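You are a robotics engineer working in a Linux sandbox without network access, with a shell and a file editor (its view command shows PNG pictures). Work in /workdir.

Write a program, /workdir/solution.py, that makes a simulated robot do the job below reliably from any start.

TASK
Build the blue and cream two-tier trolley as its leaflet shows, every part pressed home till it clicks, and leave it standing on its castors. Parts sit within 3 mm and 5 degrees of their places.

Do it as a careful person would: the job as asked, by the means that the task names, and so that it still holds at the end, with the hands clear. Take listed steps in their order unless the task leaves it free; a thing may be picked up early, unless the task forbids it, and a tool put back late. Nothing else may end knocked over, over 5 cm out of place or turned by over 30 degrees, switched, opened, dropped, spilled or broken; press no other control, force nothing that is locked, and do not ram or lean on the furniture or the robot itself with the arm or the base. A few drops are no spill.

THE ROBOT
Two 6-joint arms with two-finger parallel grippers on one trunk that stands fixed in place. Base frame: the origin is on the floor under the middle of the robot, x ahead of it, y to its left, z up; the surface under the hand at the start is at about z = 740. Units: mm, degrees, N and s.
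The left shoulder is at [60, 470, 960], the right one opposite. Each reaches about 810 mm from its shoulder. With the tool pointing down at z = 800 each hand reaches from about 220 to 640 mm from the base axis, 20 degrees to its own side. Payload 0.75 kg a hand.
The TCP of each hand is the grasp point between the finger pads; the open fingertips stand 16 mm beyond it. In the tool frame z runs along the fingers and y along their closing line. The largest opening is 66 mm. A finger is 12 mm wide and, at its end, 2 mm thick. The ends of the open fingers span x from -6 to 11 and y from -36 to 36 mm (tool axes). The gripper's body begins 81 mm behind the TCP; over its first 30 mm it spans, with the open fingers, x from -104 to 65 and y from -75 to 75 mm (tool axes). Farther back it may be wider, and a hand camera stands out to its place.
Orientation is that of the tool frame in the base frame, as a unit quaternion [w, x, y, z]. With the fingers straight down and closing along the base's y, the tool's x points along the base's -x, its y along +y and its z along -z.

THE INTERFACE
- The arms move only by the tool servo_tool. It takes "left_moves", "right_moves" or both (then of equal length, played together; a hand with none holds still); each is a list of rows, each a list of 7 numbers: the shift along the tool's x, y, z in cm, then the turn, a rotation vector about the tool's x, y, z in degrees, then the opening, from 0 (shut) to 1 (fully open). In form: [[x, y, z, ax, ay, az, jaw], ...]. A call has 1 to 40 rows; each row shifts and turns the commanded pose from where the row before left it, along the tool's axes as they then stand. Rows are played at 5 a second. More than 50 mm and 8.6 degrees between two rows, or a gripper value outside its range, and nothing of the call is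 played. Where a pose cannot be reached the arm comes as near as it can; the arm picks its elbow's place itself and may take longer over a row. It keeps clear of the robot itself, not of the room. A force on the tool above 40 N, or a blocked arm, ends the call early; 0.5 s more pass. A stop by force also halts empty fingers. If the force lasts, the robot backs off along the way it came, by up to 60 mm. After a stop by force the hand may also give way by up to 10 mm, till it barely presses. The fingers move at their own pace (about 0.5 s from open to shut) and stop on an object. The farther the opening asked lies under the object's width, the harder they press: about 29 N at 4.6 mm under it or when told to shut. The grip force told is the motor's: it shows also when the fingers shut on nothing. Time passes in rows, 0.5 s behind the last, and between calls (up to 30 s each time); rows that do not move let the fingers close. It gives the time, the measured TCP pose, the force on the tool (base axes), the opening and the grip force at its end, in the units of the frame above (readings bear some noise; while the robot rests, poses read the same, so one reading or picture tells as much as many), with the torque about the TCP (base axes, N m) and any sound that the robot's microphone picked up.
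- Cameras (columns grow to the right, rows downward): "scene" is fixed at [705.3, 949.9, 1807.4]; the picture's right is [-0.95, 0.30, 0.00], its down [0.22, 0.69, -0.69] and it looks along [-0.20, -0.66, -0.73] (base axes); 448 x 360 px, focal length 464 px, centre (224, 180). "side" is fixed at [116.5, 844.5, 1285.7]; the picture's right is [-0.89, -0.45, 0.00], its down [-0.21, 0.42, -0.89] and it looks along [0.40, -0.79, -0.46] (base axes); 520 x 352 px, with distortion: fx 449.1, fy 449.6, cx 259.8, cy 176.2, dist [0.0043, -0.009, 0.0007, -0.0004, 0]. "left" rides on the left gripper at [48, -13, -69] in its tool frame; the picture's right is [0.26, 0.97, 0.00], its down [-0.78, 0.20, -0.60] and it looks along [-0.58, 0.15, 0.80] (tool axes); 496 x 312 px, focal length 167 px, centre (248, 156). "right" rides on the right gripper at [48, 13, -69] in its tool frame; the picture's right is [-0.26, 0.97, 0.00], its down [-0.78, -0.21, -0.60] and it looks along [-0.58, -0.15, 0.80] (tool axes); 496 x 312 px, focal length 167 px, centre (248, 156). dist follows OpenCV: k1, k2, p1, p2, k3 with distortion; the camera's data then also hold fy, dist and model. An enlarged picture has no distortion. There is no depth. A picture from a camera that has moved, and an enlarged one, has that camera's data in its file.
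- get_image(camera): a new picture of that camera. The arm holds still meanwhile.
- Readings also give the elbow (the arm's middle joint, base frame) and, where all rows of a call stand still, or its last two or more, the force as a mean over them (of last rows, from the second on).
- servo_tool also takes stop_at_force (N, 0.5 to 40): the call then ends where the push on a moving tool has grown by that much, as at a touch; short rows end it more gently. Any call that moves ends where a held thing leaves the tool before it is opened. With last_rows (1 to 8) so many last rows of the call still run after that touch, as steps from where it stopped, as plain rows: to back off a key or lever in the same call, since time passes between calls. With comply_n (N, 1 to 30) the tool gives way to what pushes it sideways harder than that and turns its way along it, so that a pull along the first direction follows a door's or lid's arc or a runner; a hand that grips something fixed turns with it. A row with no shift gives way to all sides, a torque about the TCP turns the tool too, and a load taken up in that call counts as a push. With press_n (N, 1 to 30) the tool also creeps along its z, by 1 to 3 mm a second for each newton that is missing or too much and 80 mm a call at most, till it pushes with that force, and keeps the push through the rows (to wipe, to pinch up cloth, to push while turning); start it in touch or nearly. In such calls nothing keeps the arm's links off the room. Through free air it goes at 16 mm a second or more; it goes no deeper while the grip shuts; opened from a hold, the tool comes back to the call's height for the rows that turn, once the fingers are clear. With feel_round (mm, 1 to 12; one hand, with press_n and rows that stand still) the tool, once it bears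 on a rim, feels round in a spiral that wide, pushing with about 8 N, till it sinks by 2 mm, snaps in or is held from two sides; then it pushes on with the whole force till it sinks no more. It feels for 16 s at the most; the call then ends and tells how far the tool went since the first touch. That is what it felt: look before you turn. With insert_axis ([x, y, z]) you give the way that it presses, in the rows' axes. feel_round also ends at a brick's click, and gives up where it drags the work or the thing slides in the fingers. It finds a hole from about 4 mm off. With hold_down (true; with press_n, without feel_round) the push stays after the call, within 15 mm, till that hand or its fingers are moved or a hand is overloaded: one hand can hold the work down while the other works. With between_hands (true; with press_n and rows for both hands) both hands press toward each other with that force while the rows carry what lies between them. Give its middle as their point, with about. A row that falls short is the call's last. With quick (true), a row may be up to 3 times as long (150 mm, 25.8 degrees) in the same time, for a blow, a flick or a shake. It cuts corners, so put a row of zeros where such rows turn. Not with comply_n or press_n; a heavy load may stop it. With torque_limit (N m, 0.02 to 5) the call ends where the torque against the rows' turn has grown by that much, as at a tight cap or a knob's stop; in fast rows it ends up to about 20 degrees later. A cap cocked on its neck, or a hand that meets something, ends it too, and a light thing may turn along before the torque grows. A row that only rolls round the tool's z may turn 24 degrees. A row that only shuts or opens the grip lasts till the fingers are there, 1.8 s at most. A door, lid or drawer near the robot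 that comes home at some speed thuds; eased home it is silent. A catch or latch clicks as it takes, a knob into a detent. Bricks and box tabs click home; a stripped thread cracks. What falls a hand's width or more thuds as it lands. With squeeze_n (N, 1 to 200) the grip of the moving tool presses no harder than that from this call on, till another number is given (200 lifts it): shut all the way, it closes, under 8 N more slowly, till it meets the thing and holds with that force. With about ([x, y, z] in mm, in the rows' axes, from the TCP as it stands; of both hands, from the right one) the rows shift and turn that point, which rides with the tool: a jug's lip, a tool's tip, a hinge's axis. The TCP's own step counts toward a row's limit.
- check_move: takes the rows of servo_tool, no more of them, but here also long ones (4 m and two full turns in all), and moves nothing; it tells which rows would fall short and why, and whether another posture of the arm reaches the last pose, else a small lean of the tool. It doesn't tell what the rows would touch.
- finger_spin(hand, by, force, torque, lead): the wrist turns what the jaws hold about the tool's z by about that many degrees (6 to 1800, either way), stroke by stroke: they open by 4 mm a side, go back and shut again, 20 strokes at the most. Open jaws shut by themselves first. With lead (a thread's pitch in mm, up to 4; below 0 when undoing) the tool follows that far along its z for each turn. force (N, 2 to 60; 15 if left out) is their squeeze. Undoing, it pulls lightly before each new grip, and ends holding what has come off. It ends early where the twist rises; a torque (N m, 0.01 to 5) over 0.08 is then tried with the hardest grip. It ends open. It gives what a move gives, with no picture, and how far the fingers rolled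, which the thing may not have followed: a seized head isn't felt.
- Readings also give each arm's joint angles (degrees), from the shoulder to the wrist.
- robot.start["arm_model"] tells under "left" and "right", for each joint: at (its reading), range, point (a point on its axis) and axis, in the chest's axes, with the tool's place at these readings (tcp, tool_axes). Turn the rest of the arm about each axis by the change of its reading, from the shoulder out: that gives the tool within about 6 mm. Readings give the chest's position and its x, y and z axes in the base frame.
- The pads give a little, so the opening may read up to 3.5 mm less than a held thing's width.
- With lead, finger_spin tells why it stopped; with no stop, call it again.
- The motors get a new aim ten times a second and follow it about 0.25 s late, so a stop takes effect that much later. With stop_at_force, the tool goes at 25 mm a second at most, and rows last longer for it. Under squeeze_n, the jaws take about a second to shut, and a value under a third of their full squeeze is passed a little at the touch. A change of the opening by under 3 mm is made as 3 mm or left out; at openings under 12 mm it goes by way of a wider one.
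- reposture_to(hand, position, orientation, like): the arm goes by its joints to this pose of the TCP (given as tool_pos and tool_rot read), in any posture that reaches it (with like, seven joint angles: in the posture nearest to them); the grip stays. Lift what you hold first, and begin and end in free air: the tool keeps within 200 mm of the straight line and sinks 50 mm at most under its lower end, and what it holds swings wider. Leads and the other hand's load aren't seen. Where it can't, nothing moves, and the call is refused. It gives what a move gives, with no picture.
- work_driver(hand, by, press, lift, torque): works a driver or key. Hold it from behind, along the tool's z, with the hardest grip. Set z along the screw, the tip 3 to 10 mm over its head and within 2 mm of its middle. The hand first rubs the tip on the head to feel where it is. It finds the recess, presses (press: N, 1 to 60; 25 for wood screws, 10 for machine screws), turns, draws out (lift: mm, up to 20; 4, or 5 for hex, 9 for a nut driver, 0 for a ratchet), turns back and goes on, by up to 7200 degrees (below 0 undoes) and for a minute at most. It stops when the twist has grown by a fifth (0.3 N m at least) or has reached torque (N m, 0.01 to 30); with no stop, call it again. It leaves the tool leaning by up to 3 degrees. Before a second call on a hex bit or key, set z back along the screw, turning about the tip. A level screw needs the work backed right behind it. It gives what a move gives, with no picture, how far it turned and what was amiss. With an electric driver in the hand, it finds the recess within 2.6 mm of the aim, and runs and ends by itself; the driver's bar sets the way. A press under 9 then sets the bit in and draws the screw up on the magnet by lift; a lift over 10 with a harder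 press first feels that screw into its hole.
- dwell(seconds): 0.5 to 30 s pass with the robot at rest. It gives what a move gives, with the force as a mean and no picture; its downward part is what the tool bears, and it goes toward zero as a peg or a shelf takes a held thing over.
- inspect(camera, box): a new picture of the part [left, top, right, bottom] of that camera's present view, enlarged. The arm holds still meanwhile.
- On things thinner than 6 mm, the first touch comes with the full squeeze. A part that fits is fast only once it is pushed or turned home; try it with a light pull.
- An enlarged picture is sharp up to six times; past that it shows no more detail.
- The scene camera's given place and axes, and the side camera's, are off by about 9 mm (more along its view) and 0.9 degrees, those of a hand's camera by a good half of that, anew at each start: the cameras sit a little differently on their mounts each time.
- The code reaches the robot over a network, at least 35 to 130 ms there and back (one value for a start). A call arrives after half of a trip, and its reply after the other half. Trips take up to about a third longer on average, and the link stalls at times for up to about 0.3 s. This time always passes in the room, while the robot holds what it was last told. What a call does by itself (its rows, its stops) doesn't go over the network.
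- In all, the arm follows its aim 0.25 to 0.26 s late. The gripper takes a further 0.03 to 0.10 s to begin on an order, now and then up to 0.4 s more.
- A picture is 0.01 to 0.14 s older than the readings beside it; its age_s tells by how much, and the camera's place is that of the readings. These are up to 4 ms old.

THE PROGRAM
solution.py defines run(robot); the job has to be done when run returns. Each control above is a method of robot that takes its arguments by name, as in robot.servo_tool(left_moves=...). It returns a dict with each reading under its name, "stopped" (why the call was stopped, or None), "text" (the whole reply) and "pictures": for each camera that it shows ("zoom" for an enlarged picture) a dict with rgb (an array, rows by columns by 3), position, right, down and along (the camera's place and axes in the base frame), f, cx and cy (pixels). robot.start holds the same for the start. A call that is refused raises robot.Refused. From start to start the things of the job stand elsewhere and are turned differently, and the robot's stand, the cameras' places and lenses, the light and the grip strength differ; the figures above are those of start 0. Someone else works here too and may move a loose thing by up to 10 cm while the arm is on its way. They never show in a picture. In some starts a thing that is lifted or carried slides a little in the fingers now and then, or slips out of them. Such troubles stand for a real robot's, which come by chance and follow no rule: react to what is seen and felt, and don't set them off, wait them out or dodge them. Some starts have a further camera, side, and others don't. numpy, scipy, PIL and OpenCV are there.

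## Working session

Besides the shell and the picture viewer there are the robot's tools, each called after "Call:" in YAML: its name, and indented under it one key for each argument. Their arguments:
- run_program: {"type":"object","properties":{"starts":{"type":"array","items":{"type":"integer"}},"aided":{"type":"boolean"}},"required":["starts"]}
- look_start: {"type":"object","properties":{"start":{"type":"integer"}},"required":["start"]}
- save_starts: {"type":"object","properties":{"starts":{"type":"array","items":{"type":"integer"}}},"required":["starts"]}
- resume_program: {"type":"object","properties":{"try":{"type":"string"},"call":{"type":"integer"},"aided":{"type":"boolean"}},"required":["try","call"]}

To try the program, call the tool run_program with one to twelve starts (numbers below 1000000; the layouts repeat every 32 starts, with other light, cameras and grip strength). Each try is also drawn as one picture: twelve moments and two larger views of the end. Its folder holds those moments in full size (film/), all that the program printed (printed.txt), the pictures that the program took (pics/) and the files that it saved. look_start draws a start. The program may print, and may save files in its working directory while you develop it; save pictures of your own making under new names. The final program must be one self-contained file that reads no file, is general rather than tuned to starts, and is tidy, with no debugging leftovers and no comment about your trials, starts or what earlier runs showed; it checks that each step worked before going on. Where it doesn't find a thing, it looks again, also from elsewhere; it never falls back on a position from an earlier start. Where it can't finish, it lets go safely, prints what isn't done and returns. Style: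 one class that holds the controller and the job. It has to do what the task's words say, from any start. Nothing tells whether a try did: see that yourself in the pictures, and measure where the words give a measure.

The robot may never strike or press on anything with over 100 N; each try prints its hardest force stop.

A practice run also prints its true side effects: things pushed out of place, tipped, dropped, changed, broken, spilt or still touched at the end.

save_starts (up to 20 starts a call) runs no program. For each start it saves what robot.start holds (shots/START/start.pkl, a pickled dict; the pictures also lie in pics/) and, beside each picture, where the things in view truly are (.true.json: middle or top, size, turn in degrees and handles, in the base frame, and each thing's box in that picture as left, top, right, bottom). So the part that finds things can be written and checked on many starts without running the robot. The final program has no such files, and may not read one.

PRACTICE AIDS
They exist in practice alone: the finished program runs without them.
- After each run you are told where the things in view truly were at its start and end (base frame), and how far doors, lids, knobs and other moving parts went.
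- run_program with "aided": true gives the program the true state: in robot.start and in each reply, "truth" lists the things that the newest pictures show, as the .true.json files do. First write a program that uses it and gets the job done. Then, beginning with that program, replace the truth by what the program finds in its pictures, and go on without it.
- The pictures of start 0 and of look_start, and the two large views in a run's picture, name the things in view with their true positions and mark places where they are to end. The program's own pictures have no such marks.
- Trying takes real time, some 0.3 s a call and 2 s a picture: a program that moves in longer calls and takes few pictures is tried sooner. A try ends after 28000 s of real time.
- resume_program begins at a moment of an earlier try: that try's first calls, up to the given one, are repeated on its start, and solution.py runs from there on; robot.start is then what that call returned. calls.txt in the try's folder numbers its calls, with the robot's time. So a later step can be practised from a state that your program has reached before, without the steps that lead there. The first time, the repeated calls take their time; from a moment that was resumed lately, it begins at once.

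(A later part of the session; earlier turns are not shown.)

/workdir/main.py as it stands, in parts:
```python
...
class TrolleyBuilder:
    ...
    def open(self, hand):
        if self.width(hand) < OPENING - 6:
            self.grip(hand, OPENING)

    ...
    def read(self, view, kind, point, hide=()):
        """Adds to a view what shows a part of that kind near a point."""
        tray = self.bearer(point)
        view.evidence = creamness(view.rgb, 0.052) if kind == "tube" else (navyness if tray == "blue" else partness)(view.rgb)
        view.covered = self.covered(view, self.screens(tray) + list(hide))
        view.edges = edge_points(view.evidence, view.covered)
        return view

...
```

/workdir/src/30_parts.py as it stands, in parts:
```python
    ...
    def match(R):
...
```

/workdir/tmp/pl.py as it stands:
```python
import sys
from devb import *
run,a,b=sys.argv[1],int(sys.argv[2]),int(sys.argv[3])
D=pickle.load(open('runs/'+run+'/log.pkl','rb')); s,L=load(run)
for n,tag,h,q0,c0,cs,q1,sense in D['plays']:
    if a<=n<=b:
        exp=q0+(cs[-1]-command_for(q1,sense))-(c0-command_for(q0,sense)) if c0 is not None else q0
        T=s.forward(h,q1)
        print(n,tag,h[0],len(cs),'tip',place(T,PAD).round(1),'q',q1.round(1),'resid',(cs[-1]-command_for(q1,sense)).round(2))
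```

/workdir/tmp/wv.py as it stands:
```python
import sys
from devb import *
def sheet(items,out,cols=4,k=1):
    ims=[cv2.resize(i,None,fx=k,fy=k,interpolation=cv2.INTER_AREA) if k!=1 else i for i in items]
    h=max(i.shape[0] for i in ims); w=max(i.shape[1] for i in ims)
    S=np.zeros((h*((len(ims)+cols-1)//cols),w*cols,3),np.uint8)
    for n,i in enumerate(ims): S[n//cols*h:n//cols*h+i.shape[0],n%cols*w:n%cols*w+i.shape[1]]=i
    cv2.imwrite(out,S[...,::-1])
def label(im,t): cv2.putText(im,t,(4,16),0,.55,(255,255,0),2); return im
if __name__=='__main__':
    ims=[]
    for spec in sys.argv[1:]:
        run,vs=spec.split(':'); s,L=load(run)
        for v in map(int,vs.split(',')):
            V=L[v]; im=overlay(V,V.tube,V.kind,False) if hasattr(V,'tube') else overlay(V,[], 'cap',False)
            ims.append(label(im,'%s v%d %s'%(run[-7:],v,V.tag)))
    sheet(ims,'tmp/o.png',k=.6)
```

View /workdir/tmp/o.png

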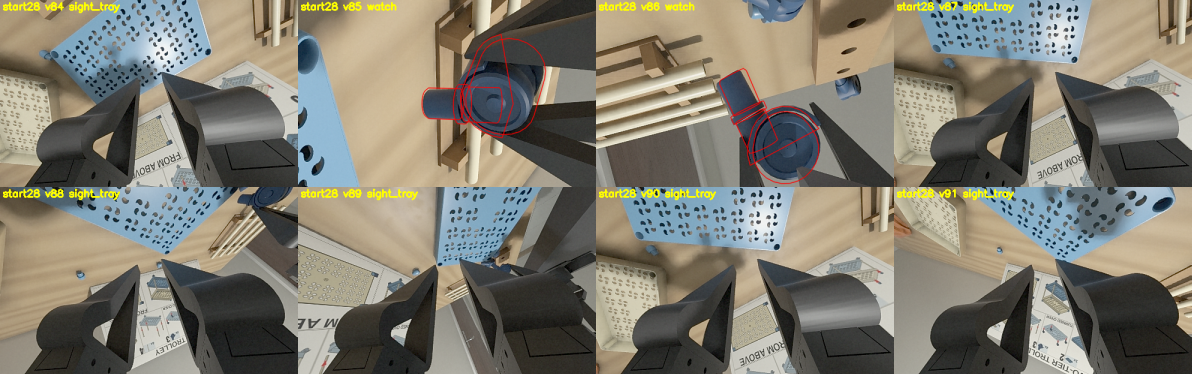

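```bash
cd /workdir; cat > tmp/ps3.py <<'E'
import glob,re,collections,sys
import numpy as np
num=lambda s:[float(x) for x in re.findall(r'-?\d+\.?\d*',s)]
st=collections.defaultdict(list)
for d in sorted(glob.glob('runs/05[5-9]_*')+glob.glob('runs/06*_*')):
    L=open(d+'/notes.txt').read().split('\n'); cur=None
    def close():
        if cur and 'hook' in cur:
            st[cur['kind']].append(cur)
    for l in L:
        m=re.match(r'\[(\d+) t(\d+) v(\d+)\] (.*)',l)
        if not m: continue
        t=m[4]
        if t.startswith('insert'): close(); cur=dict(kind=t.split()[1],corner=t.split()[2],run=d[5:].replace('_start',':'),n=m[1],push=[],snap=False,q=num(t)[3:])
        elif cur is None: continue
        elif t.startswith('watch') and 'hook' not in cur: cur['watch']=num(t)[1:]
        elif t.startswith('hooked'): cur['hook']=num(t)
        elif t.startswith('push'): cur['push'].append(num(t))
        elif 'heard: snap' in t: cur['snap']=True
        elif t.startswith(('MARK','TROUBLE','press')): close(); cur=None
for k,v in st.items():
    print(k,len(v),'clicked',sum(c['snap'] for c in v),collections.Counter(int(c['push'][-1][0]) if c['push'] else 0 for c in v if c['snap']))
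    print('  z before click',np.percentile([c['push'][-2][5] for c in v if c['snap'] and len(c['push'])>1] or [0],[5,50,95]),'z at click',np.percentile([c['push'][-1][5] for c in v if c['snap'] and c['push']],[5,50,95]))
    for c in v:
        if not c['snap'] and (k in sys.argv): print('   ',c['run'],c['n'],c['corner'],'hook',c['hook'],'watch',c.get('watch'),'push z',[p[5] for p in c['push']])
E
./py tmp/ps3.py castor cap tube | cut -c1-200
```

```text
castor 229 clicked 226 Counter({16: 148, 9: 71, 22: 5, 27: 2})
  z before click [-0.313  1.11   2.22 ] z at click [-1.625   0.045   1.4775]
    060:97 313 1 hook [4.0, -1.43, 4.71, 29.8] watch [0.49, 8.21, -0.0, -5.69, -0.0, -0.9, -0.0] push z []
    062:28 340 1 hook [-4.79, 4.12, -11.82, 31.0] watch [0.44, 3.61, -1.9, 1.38, -0.0, 4.5, -0.0] push z [1.14, 1.15, 1.07, 0.78]
    062:55 151 1 hook [-2.2, 1.13, -4.72, 27.8] watch [0.3, -0.89, 0.2, -2.71, -0.0, -2.1, -0.0] push z [5.46, 4.97, -0.69, -1.19]
tube 226 clicked 203 Counter({9: 122, 14: 63, 16: 18})
  z before click [-0.55  1.08  2.42] z at click [-1.389  0.48   1.968]
    055:33 1022 3 hook [5.21, 3.24, -0.97, 10.7] watch [0.47, 0.9, -0.2, 1.1, 0.0, 0.6, -0.0] push z []
    056:35 747 2 hook [3.17, -0.13, 0.56, 10.6] watch [0.46, 1.5, 0.9, 0.85, 0.0, -4.8, 0.0] push z []
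    056:39 684 3 hook [3.83, -1.51, 5.63, 10.4] watch [0.32, -9.9, 0.4, 6.4, -0.0, 0.0, 0.0] push z []
    056:43 655 3 hook [-0.72, -0.36, -4.38, 10.6] watch [0.47, 7.11, 1.0, -2.8, -0.0, 3.0, 0.0] push z []
    056:45 987 0 hook [0.88, -1.81, -1.94, 10.9] watch [0.53, 4.8, -1.2, -3.7, -0.0, 1.2, 0.0] push z []
    057:43 661 3 hook [1.91, -1.1, -3.57, 10.6] watch [0.49, 6.3, 0.7, -1.0, -0.0, 0.0, -0.0] push z []
    057:46 731 3 hook [4.36, -1.62, 0.06, 10.8] watch [0.54, 0.2, -0.7, 0.99, -0.0, 0.9, -0.0] push z []
    057:46 752 3 hook [5.07, 3.34, 10.7, 11.0] watch [0.48, 10.03, 1.9, -6.78, -0.0, -0.3, -0.0] push z []
    057:46 775 3 hook [6.31, 0.28, 2.94, 10.8] watch [0.48, -6.95, 1.2, 4.86, 0.0, 1.8, -0.0] push z []
    057:47 631 3 hook [2.69, -1.69, -3.58, 10.5] watch [0.44, 8.0, 0.2, 0.0, 0.0, -0.0, -0.0] push z []
    057:47 654 3 hook [2.34, 0.11, -3.43, 10.5] watch [0.48, -5.79, -0.5, 1.3, 0.0, -2.4, 0.0] push z []
    057:48 925 0 hook [0.95, -5.63, 4.74, 10.7] watch [0.54, -16.51, -1.0, -8.59, 0.0, -0.0, 0.0] push z []
    057:48 965 0 hook [0.18, -2.34, -1.19, 10.7] watch [0.4, 4.2, -0.4, -0.7, 0.0, -0.0, -0.0] push z []
    057:50 862 0 hook [7.11, 1.66, 1.15, 10.8] watch [0.61, -11.85, -1.3, -5.95, -0.0, 0.3, 0.0] push z []
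    058:68 1072 2 hook [-0.68, 0.27, -3.89, 10.8] watch [0.6, 1.48, -2.0, -1.44, -0.0, 0.5, -0.0] push z []
    058:78 1041 2 hook [6.59, 0.56, 1.64, 10.8] watch [0.44, 2.29, -0.0, 0.94, 0.0, 1.01, -0.0] push z []
    058:80 760 3 hook [5.25, 0.68, 3.36, 10.3] watch [0.47, -2.68, 0.0, -0.38, 0.0, 1.0, 0.0] push z []
    059:70 899 1 hook [1.23, 0.9, -4.43, 10.8] watch [0.38, 1.86, -0.5, 1.22, 0.0, 0.97, 0.0] push z []
    059:73 794 3 hook [5.44, 0.58, 3.62, 10.6] watch [0.37, 4.66, 2.0, 0.07, 0.0, 1.47, -0.0] push z []
    061:26 786 2 hook [4.18, -1.03, 0.83, 10.5] watch [0.49, -0.51, -1.5, 0.86, -0.0, -0.93, 0.0] push z []
    061:26 809 2 hook [3.56, -1.1, 1.17, 10.8] watch [0.52, -0.17, 0.5, -0.68, 0.0, 0.46, -0.0] push z []
    061:27 844 3 hook [2.56, -0.73, 1.05, 10.6] watch [0.58, 3.17, -1.0, 0.44, 0.0, -0.0, -0.0] push z []
    061:27 863 3 hook [2.66, -0.64, 1.36, 10.6] watch [0.6, 0.68, -0.5, 0.17, -0.0, 0.5, 0.0] push z []
cap 201 clicked 182 Counter({9: 170, 13: 6, 16: 3, 17: 2, 0: 1})
  z before click [-1.485 -0.3    0.225] z at click [-2.3  -0.94  0.22]
    056:34 1256 0 hook [1.2, -4.84, -5.28, 16.6] watch [0.59, -3.47, -0.3, 0.53, -0.0, -0.0, -0.0] push z [2.7, 2.21, 1.7, -12.22]
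    057:46 1439 2 hook [-4.76, -0.57, -6.98, 16.4] watch [0.65, 0.8, 0.2, 2.01, 0.0, 2.1, 0.0] push z [1.28, 0.92, 0.53]
    057:46 1463 2 hook [-4.34, -0.91, -6.93, 16.4] watch [0.64, -0.01, 0.0, -0.9, 0.0, 0.3, 0.0] push z [1.23, 0.77, 0.14]
    057:46 1489 2 hook [-2.67, -1.59, -7.53, 16.4] watch [0.68, 0.73, -1.2, 1.46, -0.0, 1.8, -0.0] push z [0.48, 0.06, -0.04]
    057:46 1515 2 hook [-2.47, -1.22, -7.09, 16.4] watch [0.68, 0.53, 0.3, 0.47, 0.0, -0.6, -0.0] push z [1.02, 0.63, 0.53]
    057:46 1541 2 hook [-2.59, -3.1, -6.53, 16.4] watch [0.62, -0.3, -0.4, -0.82, 0.0, -0.9, -0.0] push z [1.9, 1.44, 1.04]
    057:46 1561 2 hook [-1.66, -1.97, -7.35, 16.4] watch [0.67, -0.04, 0.4, 0.1, -0.0, 0.3, -0.0] push z [0.64, 0.26, -0.07]
    057:47 1057 2 hook [-1.59, -2.33, -4.76, 16.4] watch [0.58, -0.6, -0.7, 1.0, -0.0, -1.2, -0.0] push z [3.68, 3.36, 3.25]
    057:47 1084 2 hook [-2.45, -1.75, -4.93, 16.4] watch [0.6, -0.5, 0.2, -0.03, 0.0, 0.9, -0.0] push z [3.12, 2.68, 2.58]
    057:47 1110 2 hook [-2.79, -1.58, -4.99, 16.4] watch [0.59, 0.2, 0.0, 0.0, -0.0, -1.2, 0.0] push z [3.28, 3.04, 2.8]
    057:47 1133 2 hook [-1.79, -0.72, -5.1, 16.4] watch [0.6, 0.0, -0.2, 0.0, 0.0, 0.9, -0.0] push z [3.37, 3.17, 2.85]
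    057:47 1157 2 hook [-3.17, -1.45, -5.37, 16.4] watch [0.57, -0.3, 0.1, 0.17, 0.0, 0.0, 0.0] push z [3.11, 2.79, 2.56]
    057:47 1179 2 hook [-2.42, -2.88, -5.31, 16.4] watch [0.68, 0.3, 0.2, 0.08, 0.0, 1.8, 0.0] push z [3.34, 2.58, 2.37]
    057:50 1121 1 hook [-3.48, 1.77, -8.04, 16.4] watch [0.61, -0.82, 0.3, -5.41, -0.0, 3.0, 0.0] push z [0.32, 0.28, 0.08]
    057:50 1147 1 hook [-4.94, 0.69, -4.57, 16.4] watch [0.53, 2.66, 0.2, -4.42, 0.0, -1.5, -0.0] push z [4.02, 3.94, -3.0]
    057:50 1169 1 hook [-5.74, -2.08, -3.01, 16.4] watch [0.56, -9.65, -0.2, 6.56, -0.0, 4.8, 0.0] push z []
    060:81 2471 0 hook [-1.14, 4.8, -5.79, 16.4] watch [0.61, 2.25, -0.4, -1.65, 0.0, 6.0, 0.0] push z [2.36, 2.02, 1.91]
    060:81 2493 0 hook [4.22, -1.8, -5.62, 16.4] watch [0.66, -0.7, -1.5, 0.3, 0.0, 1.2, 0.0] push z [3.1, 2.89, 2.7]
    060:81 2517 0 hook [-1.53, 3.45, -6.55, 16.4] watch [0.61, 0.62, 1.3, 0.74, -0.0, -2.7, 0.0] push z [1.54, 1.38, 1.21]
```

```bash
cd /workdir; grep -nE "thing|leaflet|examine cap|MARK|slide|site" runs/062_start29/notes.txt | grep -v "slide -\?[0-9]" | head -50 | cut -c1-150
```

```text
3:[103 t108 v32] leaflet [656.34 -39.28 740.  ] -0.11 440.0 22
11:[106 t114 v33] thing None [ 370.09 -132.33  750.  ] 1076 53.02
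12:[106 t114 v33] thing None [616.12 -14.12 750.  ] 128 45.79
13:[106 t114 v33] thing None [374.63  59.31 750.  ] 280 98.01
14:[106 t114 v33] thing None [351.65 108.47 750.  ] 272 93.89
15:[106 t114 v33] thing None [404.06 142.85 750.  ] 1000 70.39
16:[106 t114 v33] thing None [534.68 144.42 750.  ] 308 117.38
17:[106 t114 v33] thing None [421.87 258.54 750.  ] 1072 43.81
18:[106 t114 v33] thing None [417.88 417.2  750.  ] 964 31.59
20:[106 t114 v33] site [460.  -25.  775.1] 151.23
21:[106 t114 v33] MARK finding the parts 0
35:[160 t206 v40] MARK castor 1 1
41:[182 t236 v44] REFUSED reposture_to it found no way there; nothing moved [ 45.09  30.3    0.    79.14  33.99  38.2  -47.09]
42:[182 t236 v44] REFUSED reposture_to it found no way there; nothing moved [ 29.58  22.6    0.   103.85  12.05  17.86 -24.23]
51:[221 t296 v47] MARK castor 2 2
58:[257 t333 v57] site [460.  -25.  775.1] 151.17
59:[266 t348 v60] examine cap True 1.73 [619.8  -14.16 749.4 ] [-0.28 -0.95  0.09] [ 0.94 -0.3  -0.17]
63:[277 t363 v63] examine cap True 1.78 [373.67  61.36 749.56] [-0.48  0.87  0.07] [-0.86 -0.48  0.14]
64:[286 t374 v66] examine cap True 1.85 [350.99 106.19 749.66] [-0.27 -0.96  0.05] [ 0.96 -0.28 -0.04]
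70:[317 t419 v70] examine cap True 1.88 [351.05 106.4  749.91] [-0.27 -0.96  0.03] [ 0.96 -0.27  0.08]
77:[357 t473 v77] examine cap True 1.85 [533.64 141.73 750.02] [-0.35 -0.93 -0.07] [ 0.93 -0.36 -0.  ]
89:[401 t541 v82] slide [445.11  -5.14 774.  ] -133.63
97:[441 t602 v88] site [460.  -25.  775.1] 151.17
98:[450 t611 v91] examine cap True 1.79 [619.75 -14.23 749.34] [-0.27 -0.96  0.08] [ 0.96 -0.26  0.08]
102:[450 t611 v91] MARK making room 2
117:[511 t704 v98] MARK castor 3 3
138:[592 t824 v109] MARK castor 4 4
141:[628 t862 v119] thing None [ 560.78 -279.25  750.  ] 308 59.71
145:[628 t862 v119] site [460.  -25.  775.1] 151.46
146:[637 t877 v122] examine cap True 1.78 [619.85 -14.07 749.5 ] [-0.29 -0.95  0.1 ] [ 0.95 -0.29 -0.06]
150:[637 t877 v122] slide [438.62  -4.58 774.  ] -20.01
158:[678 t936 v128] site [460.  -25.  775.1] 151.46
159:[687 t947 v131] examine cap True 1.71 [619.66 -14.61 750.13] [-0.28 -0.96  0.03] [ 0.96 -0.28 -0.01]
174:[752 t1055 v137] MARK turning over 4
182:[779 t1088 v142] REFUSED reposture_to it found no way there; nothing moved [  41.57   33.81    0.    105.9   -31.33  -70.19 -109.33]
196:[827 t1160 v150] MARK tube 1 5
204:[856 t1198 v155] REFUSED reposture_to it found no way there; nothing moved [ 65.15  31.2    0.   111.49  10.07 -66.99 -49.62]
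205:[856 t1198 v155] REFUSED reposture_to it found no way there; nothing moved [ 45.28  28.9    0.    96.19  -2.73 -17.8   -9.99]
206:[858 t1200 v155] REFUSED reposture_to it found no way there; nothing moved [ 65.15  31.2    0.   111.49  10.07 -66.99 -49.62]
220:[914 t1278 v163] MARK tube 2 6
228:[942 t1313 v168] REFUSED reposture_to it found no way there; nothing moved [ 32.1   15.38   0.   113.04 -13.61 -44.57  10.93]
240:[985 t1367 v176] MARK tube 3 7
248:[1012 t1404 v181] REFUSED reposture_to it found no way there; nothing moved [ 11.81  19.18   0.   108.5  -41.39 -59.31  21.69]
249:[1013 t1407 v181] REFUSED reposture_to it found no way there; nothing moved [ 11.81  19.18   0.   108.5  -41.39 -59.31  21.69]
260:[1052 t1455 v189] MARK tube 4 8
273:[1095 t1522 v195] MARK the cream tray 8
280:[1120 t1558 v196] MARK pressing it home 9
282:[1134 t1572 v200] examine cap True 1.73 [ 560.61 -277.02  750.1 ] [-0.13  0.98 -0.12] [-0.96 -0.15 -0.25]
288:[1157 t1605 v204] examine cap True 1.78 [ 532.26 -317.28  749.71] [-0.49  0.87  0.03] [-0.86 -0.48 -0.15]
298:[1192 t1656 v208] MARK cap 1 10
```

```bash
cd /workdir; grep -nE -B9 -A4 "STOPPED|TROUBLE" runs/062_start53/notes.txt | cut -c1-190
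```

```text
65-[302 t408 v66] examine cap True 1.77 [ 412.9  -261.31  749.86] [ 0.78 -0.63  0.07] [0.63 0.78 0.02]
66-[302 t408 v66] grasps [ 412.9  -261.31  749.86] right [('right', 'cap', 11), ('right', 'lump', 79)]
67-[306 t415 v67] last look cap 0.8 0.98 11.29 [ 43.96  32.63 111.57 -43.2   40.2  -65.86]
68-[310 t422 v67] took cap [16.5]
69-[310 t422 v67] lift [0, 0, 0]
70-[311 t424 v67] lay [ 409.  -310.   746.2] -60.0 -58.28 [ 36.83  31.34 112.35 -33.99  43.75 -60.02]
71-[328 t447 v70] examine cap True 1.82 [433.33  14.67 749.87] [ 0.38 -0.93  0.  ] [ 0.92  0.37 -0.13]
72-[328 t447 v70] grasps [433.33  14.67 749.87] right [('left', 'lump', 107), ('right', 'lump', 97)]
73-[333 t455 v71] last look cap -1.0 0.0 97.97 [ 57.7   53.74  66.07 -23.76  41.74  47.97]
74:[333 t455 v71] TROUBLE the cap has moved
75-[339 t463 v72] tray blue 125 [541.66 -81.27 773.84] [-0.  0. -1.] 90.16
76-[343 t468 v73] tray cream 114 [ 538.67 -518.33  742.58] [-0. -0.  1.] 34.28
77-[371 t498 v81] thing None [423.27 -69.75 750.  ] 320 133.51
78-[371 t498 v81] tube 0.83 [570. 198. 762.] 14
--
114-[562 t767 v124] last look cap 0.72 0.84 8.48 [-55.97  45.91  77.41  -4.69  56.7   99.42]
115-[564 t772 v124] took cap [16.5]
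116-[564 t772 v124] lift [0, 0, 0]
117-[565 t774 v124] lay [339.  360.  746.2] -100.0 4.54 [-22.14  19.9  130.97  -2.64  29.56  76.41]
118-[581 t795 v127] examine castor True 1.71 [441.04 139.1  754.98] [-0.21  0.82  0.53] [-0.96 -0.26  0.03]
119-[581 t795 v127] grasps [441.04 139.1  754.98] left []
120-[581 t795 v127] grasps [441.04 139.1  754.98] left []
121-[581 t795 v127] grasps [441.04 139.1  754.98] left [('left', 'wheel', 57)]
122-[585 t802 v128] last look castor 0.9 0.95 57.08 [-35.91  45.93  77.33 -13.79  59.06  19.86]
123:[586 t805 v128] TROUBLE the fingers met something
124-[592 t814 v129] tray blue 133 [489.92 -56.43 773.95] [-0.  0. -1.] 89.92
125-[596 t819 v130] tray cream 121 [ 538.89 -518.25  742.67] [-0. -0.  1.] 34.28
126-[625 t851 v138] tube 0.75 [550. 286. 762.] 14
127-[625 t851 v138] tube 0.71 [570. 198. 762.] 14
--
132-[677 t912 v154] tube 0.79 [580. 154. 762.] 14
133-[677 t912 v154] tube 0.79 [560. 242. 762.] 14
134-[677 t912 v154] tube 0.78 [548. 286. 762.] 14
135-[677 t912 v154] tube 0.75 [570. 198. 762.] 14
136-[677 t912 v154] site [510.  -70.  775.1] 294.59
137-[686 t926 v157] examine castor True 1.77 [444.81 139.27 755.45] [-0.12  0.83  0.55] [-0.99 -0.15  0.02]
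138-[686 t926 v157] grasps [444.81 139.27 755.45] left []
139-[686 t926 v157] grasps [444.81 139.27 755.45] left [('left', 'wheel', 177)]
140-[690 t933 v158] last look castor 0.89 0.99 177.15 [ -32.52   48.37   73.62  -20.85   65.55 -147.35]
141:[694 t939 v158] STOPPED servo_tool stopped in row 3 (left hand): the force on the tool passed its limit at 40 N (the readings are from after the stop); the commanded pose is now the meas
142-[694 t939 v158] TEXT ['stopped in row 3 (left hand): the force on the tool passed its limit at 40 N (the readings are from after the stop); the commanded pose is now the measured one']
143-[695 t941 v158] took wheel [29.6]
144-[695 t941 v158] lift [53, 36, 34]
145-[697 t945 v158] lay [539.  350.  746.2] -140.0 27.63 [ -9.66  47.83  74.51 -16.94  67.78 136.29]
146-[704 t960 v158] MARK making room 2
147-[716 t972 v161] examine castor True 1.72 [469.18 339.56 753.58] [-0.43 -0.74  0.52] [ 0.88 -0.48  0.04]
148-[716 t972 v161] grasps [469.18 339.56 753.58] right [('left', 'wheel', 5)]
149-[720 t977 v162] last look castor -0.26 0.04 155.05 [-17.03  34.42 100.78  -4.67  44.98 -78.34]
150:[720 t977 v162] TROUBLE the castor has moved
151-[726 t985 v163] tray blue 139 [490.06 -56.45 774.02] [ 0. -0. -1.] 89.91
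152-[730 t990 v164] tray cream 126 [ 538.66 -518.26  742.59] [ 0. -0.  1.] 34.25
153-[758 t1023 v172] tube 0.79 [580. 154. 762.] 14
154-[758 t1023 v172] tube 0.75 [578. 200. 762.] 14
```

```bash
cd /workdir; ./py tmp/wv.py 062_start53:127,156,157,158,159,161,164,166; ./py tmp/pl.py 062_start53 690 706 | cut -c1-200; ls runs/062_start53/film
```

```text
691 glide/settle l 20 tip [446.1 148.8 756.4] q [ -32.    47.2   73.8  -20.7   65.7 -147.5] resid [-0.6   0.91  0.24  0.06 -0.39  0.13]
692 <genexpr>/creep l 2 tip [448.7 148.4 755.9] q [ -31.9   47.4   73.7  -20.9   65.2 -147.1] resid [-1.27  1.81  0.39  0.09 -0.24 -0.11]
693 <genexpr>/creep l 2 tip [448.7 148.4 755.7] q [ -31.8   47.7   73.   -21.    65.9 -147.2] resid [-1.99  2.12  1.    0.24 -0.64 -0.23]
694 <genexpr>/creep l 2 tip [444.5 148.9 745.6] q [ -32.3   48.5   73.6  -20.4   65.1 -147.6] resid [-1.73  1.34  1.03 -0.24 -0.09  0.05]
697 glide/lift l 14 tip [457.6 156.6 806.1] q [ -30.8   43.6   70.1  -19.2   73.4 -148.8] resid [ 0.19 -0.08  0.11 -0.18  0.03  0.3 ]
701 glide/settle l 10 tip [559.4 368.4 770.8] q [ -5.9  51.1  62.9 -15.7  76.8 138.4] resid [-0.07  0.19 -0.32  0.25  0.21 -0.37]
702 lay_down/shift_part l 18 tip [526.9 339.1 747. ] q [ -9.6  48.2  73.9 -16.8  68.2 135.8] resid [-0.12 -0.13  0.34  0.12 -0.24  0.12]
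704 glide/let_go l 10 tip [535.7 346.6 791.7] q [ -8.7  44.8  70.7 -16.   74.7 135.2] resid [-0.06  0.08  0.21 -0.03 -0.23  0.17]
00_0s.png
01_49s.png
02_121s.png
03_202s.png
04_312s.png
05_589s.png
06_727s.png
07_995s.png
08_1229s.png
09_1512s.png
10_2067s.png
11_2264s.png
```

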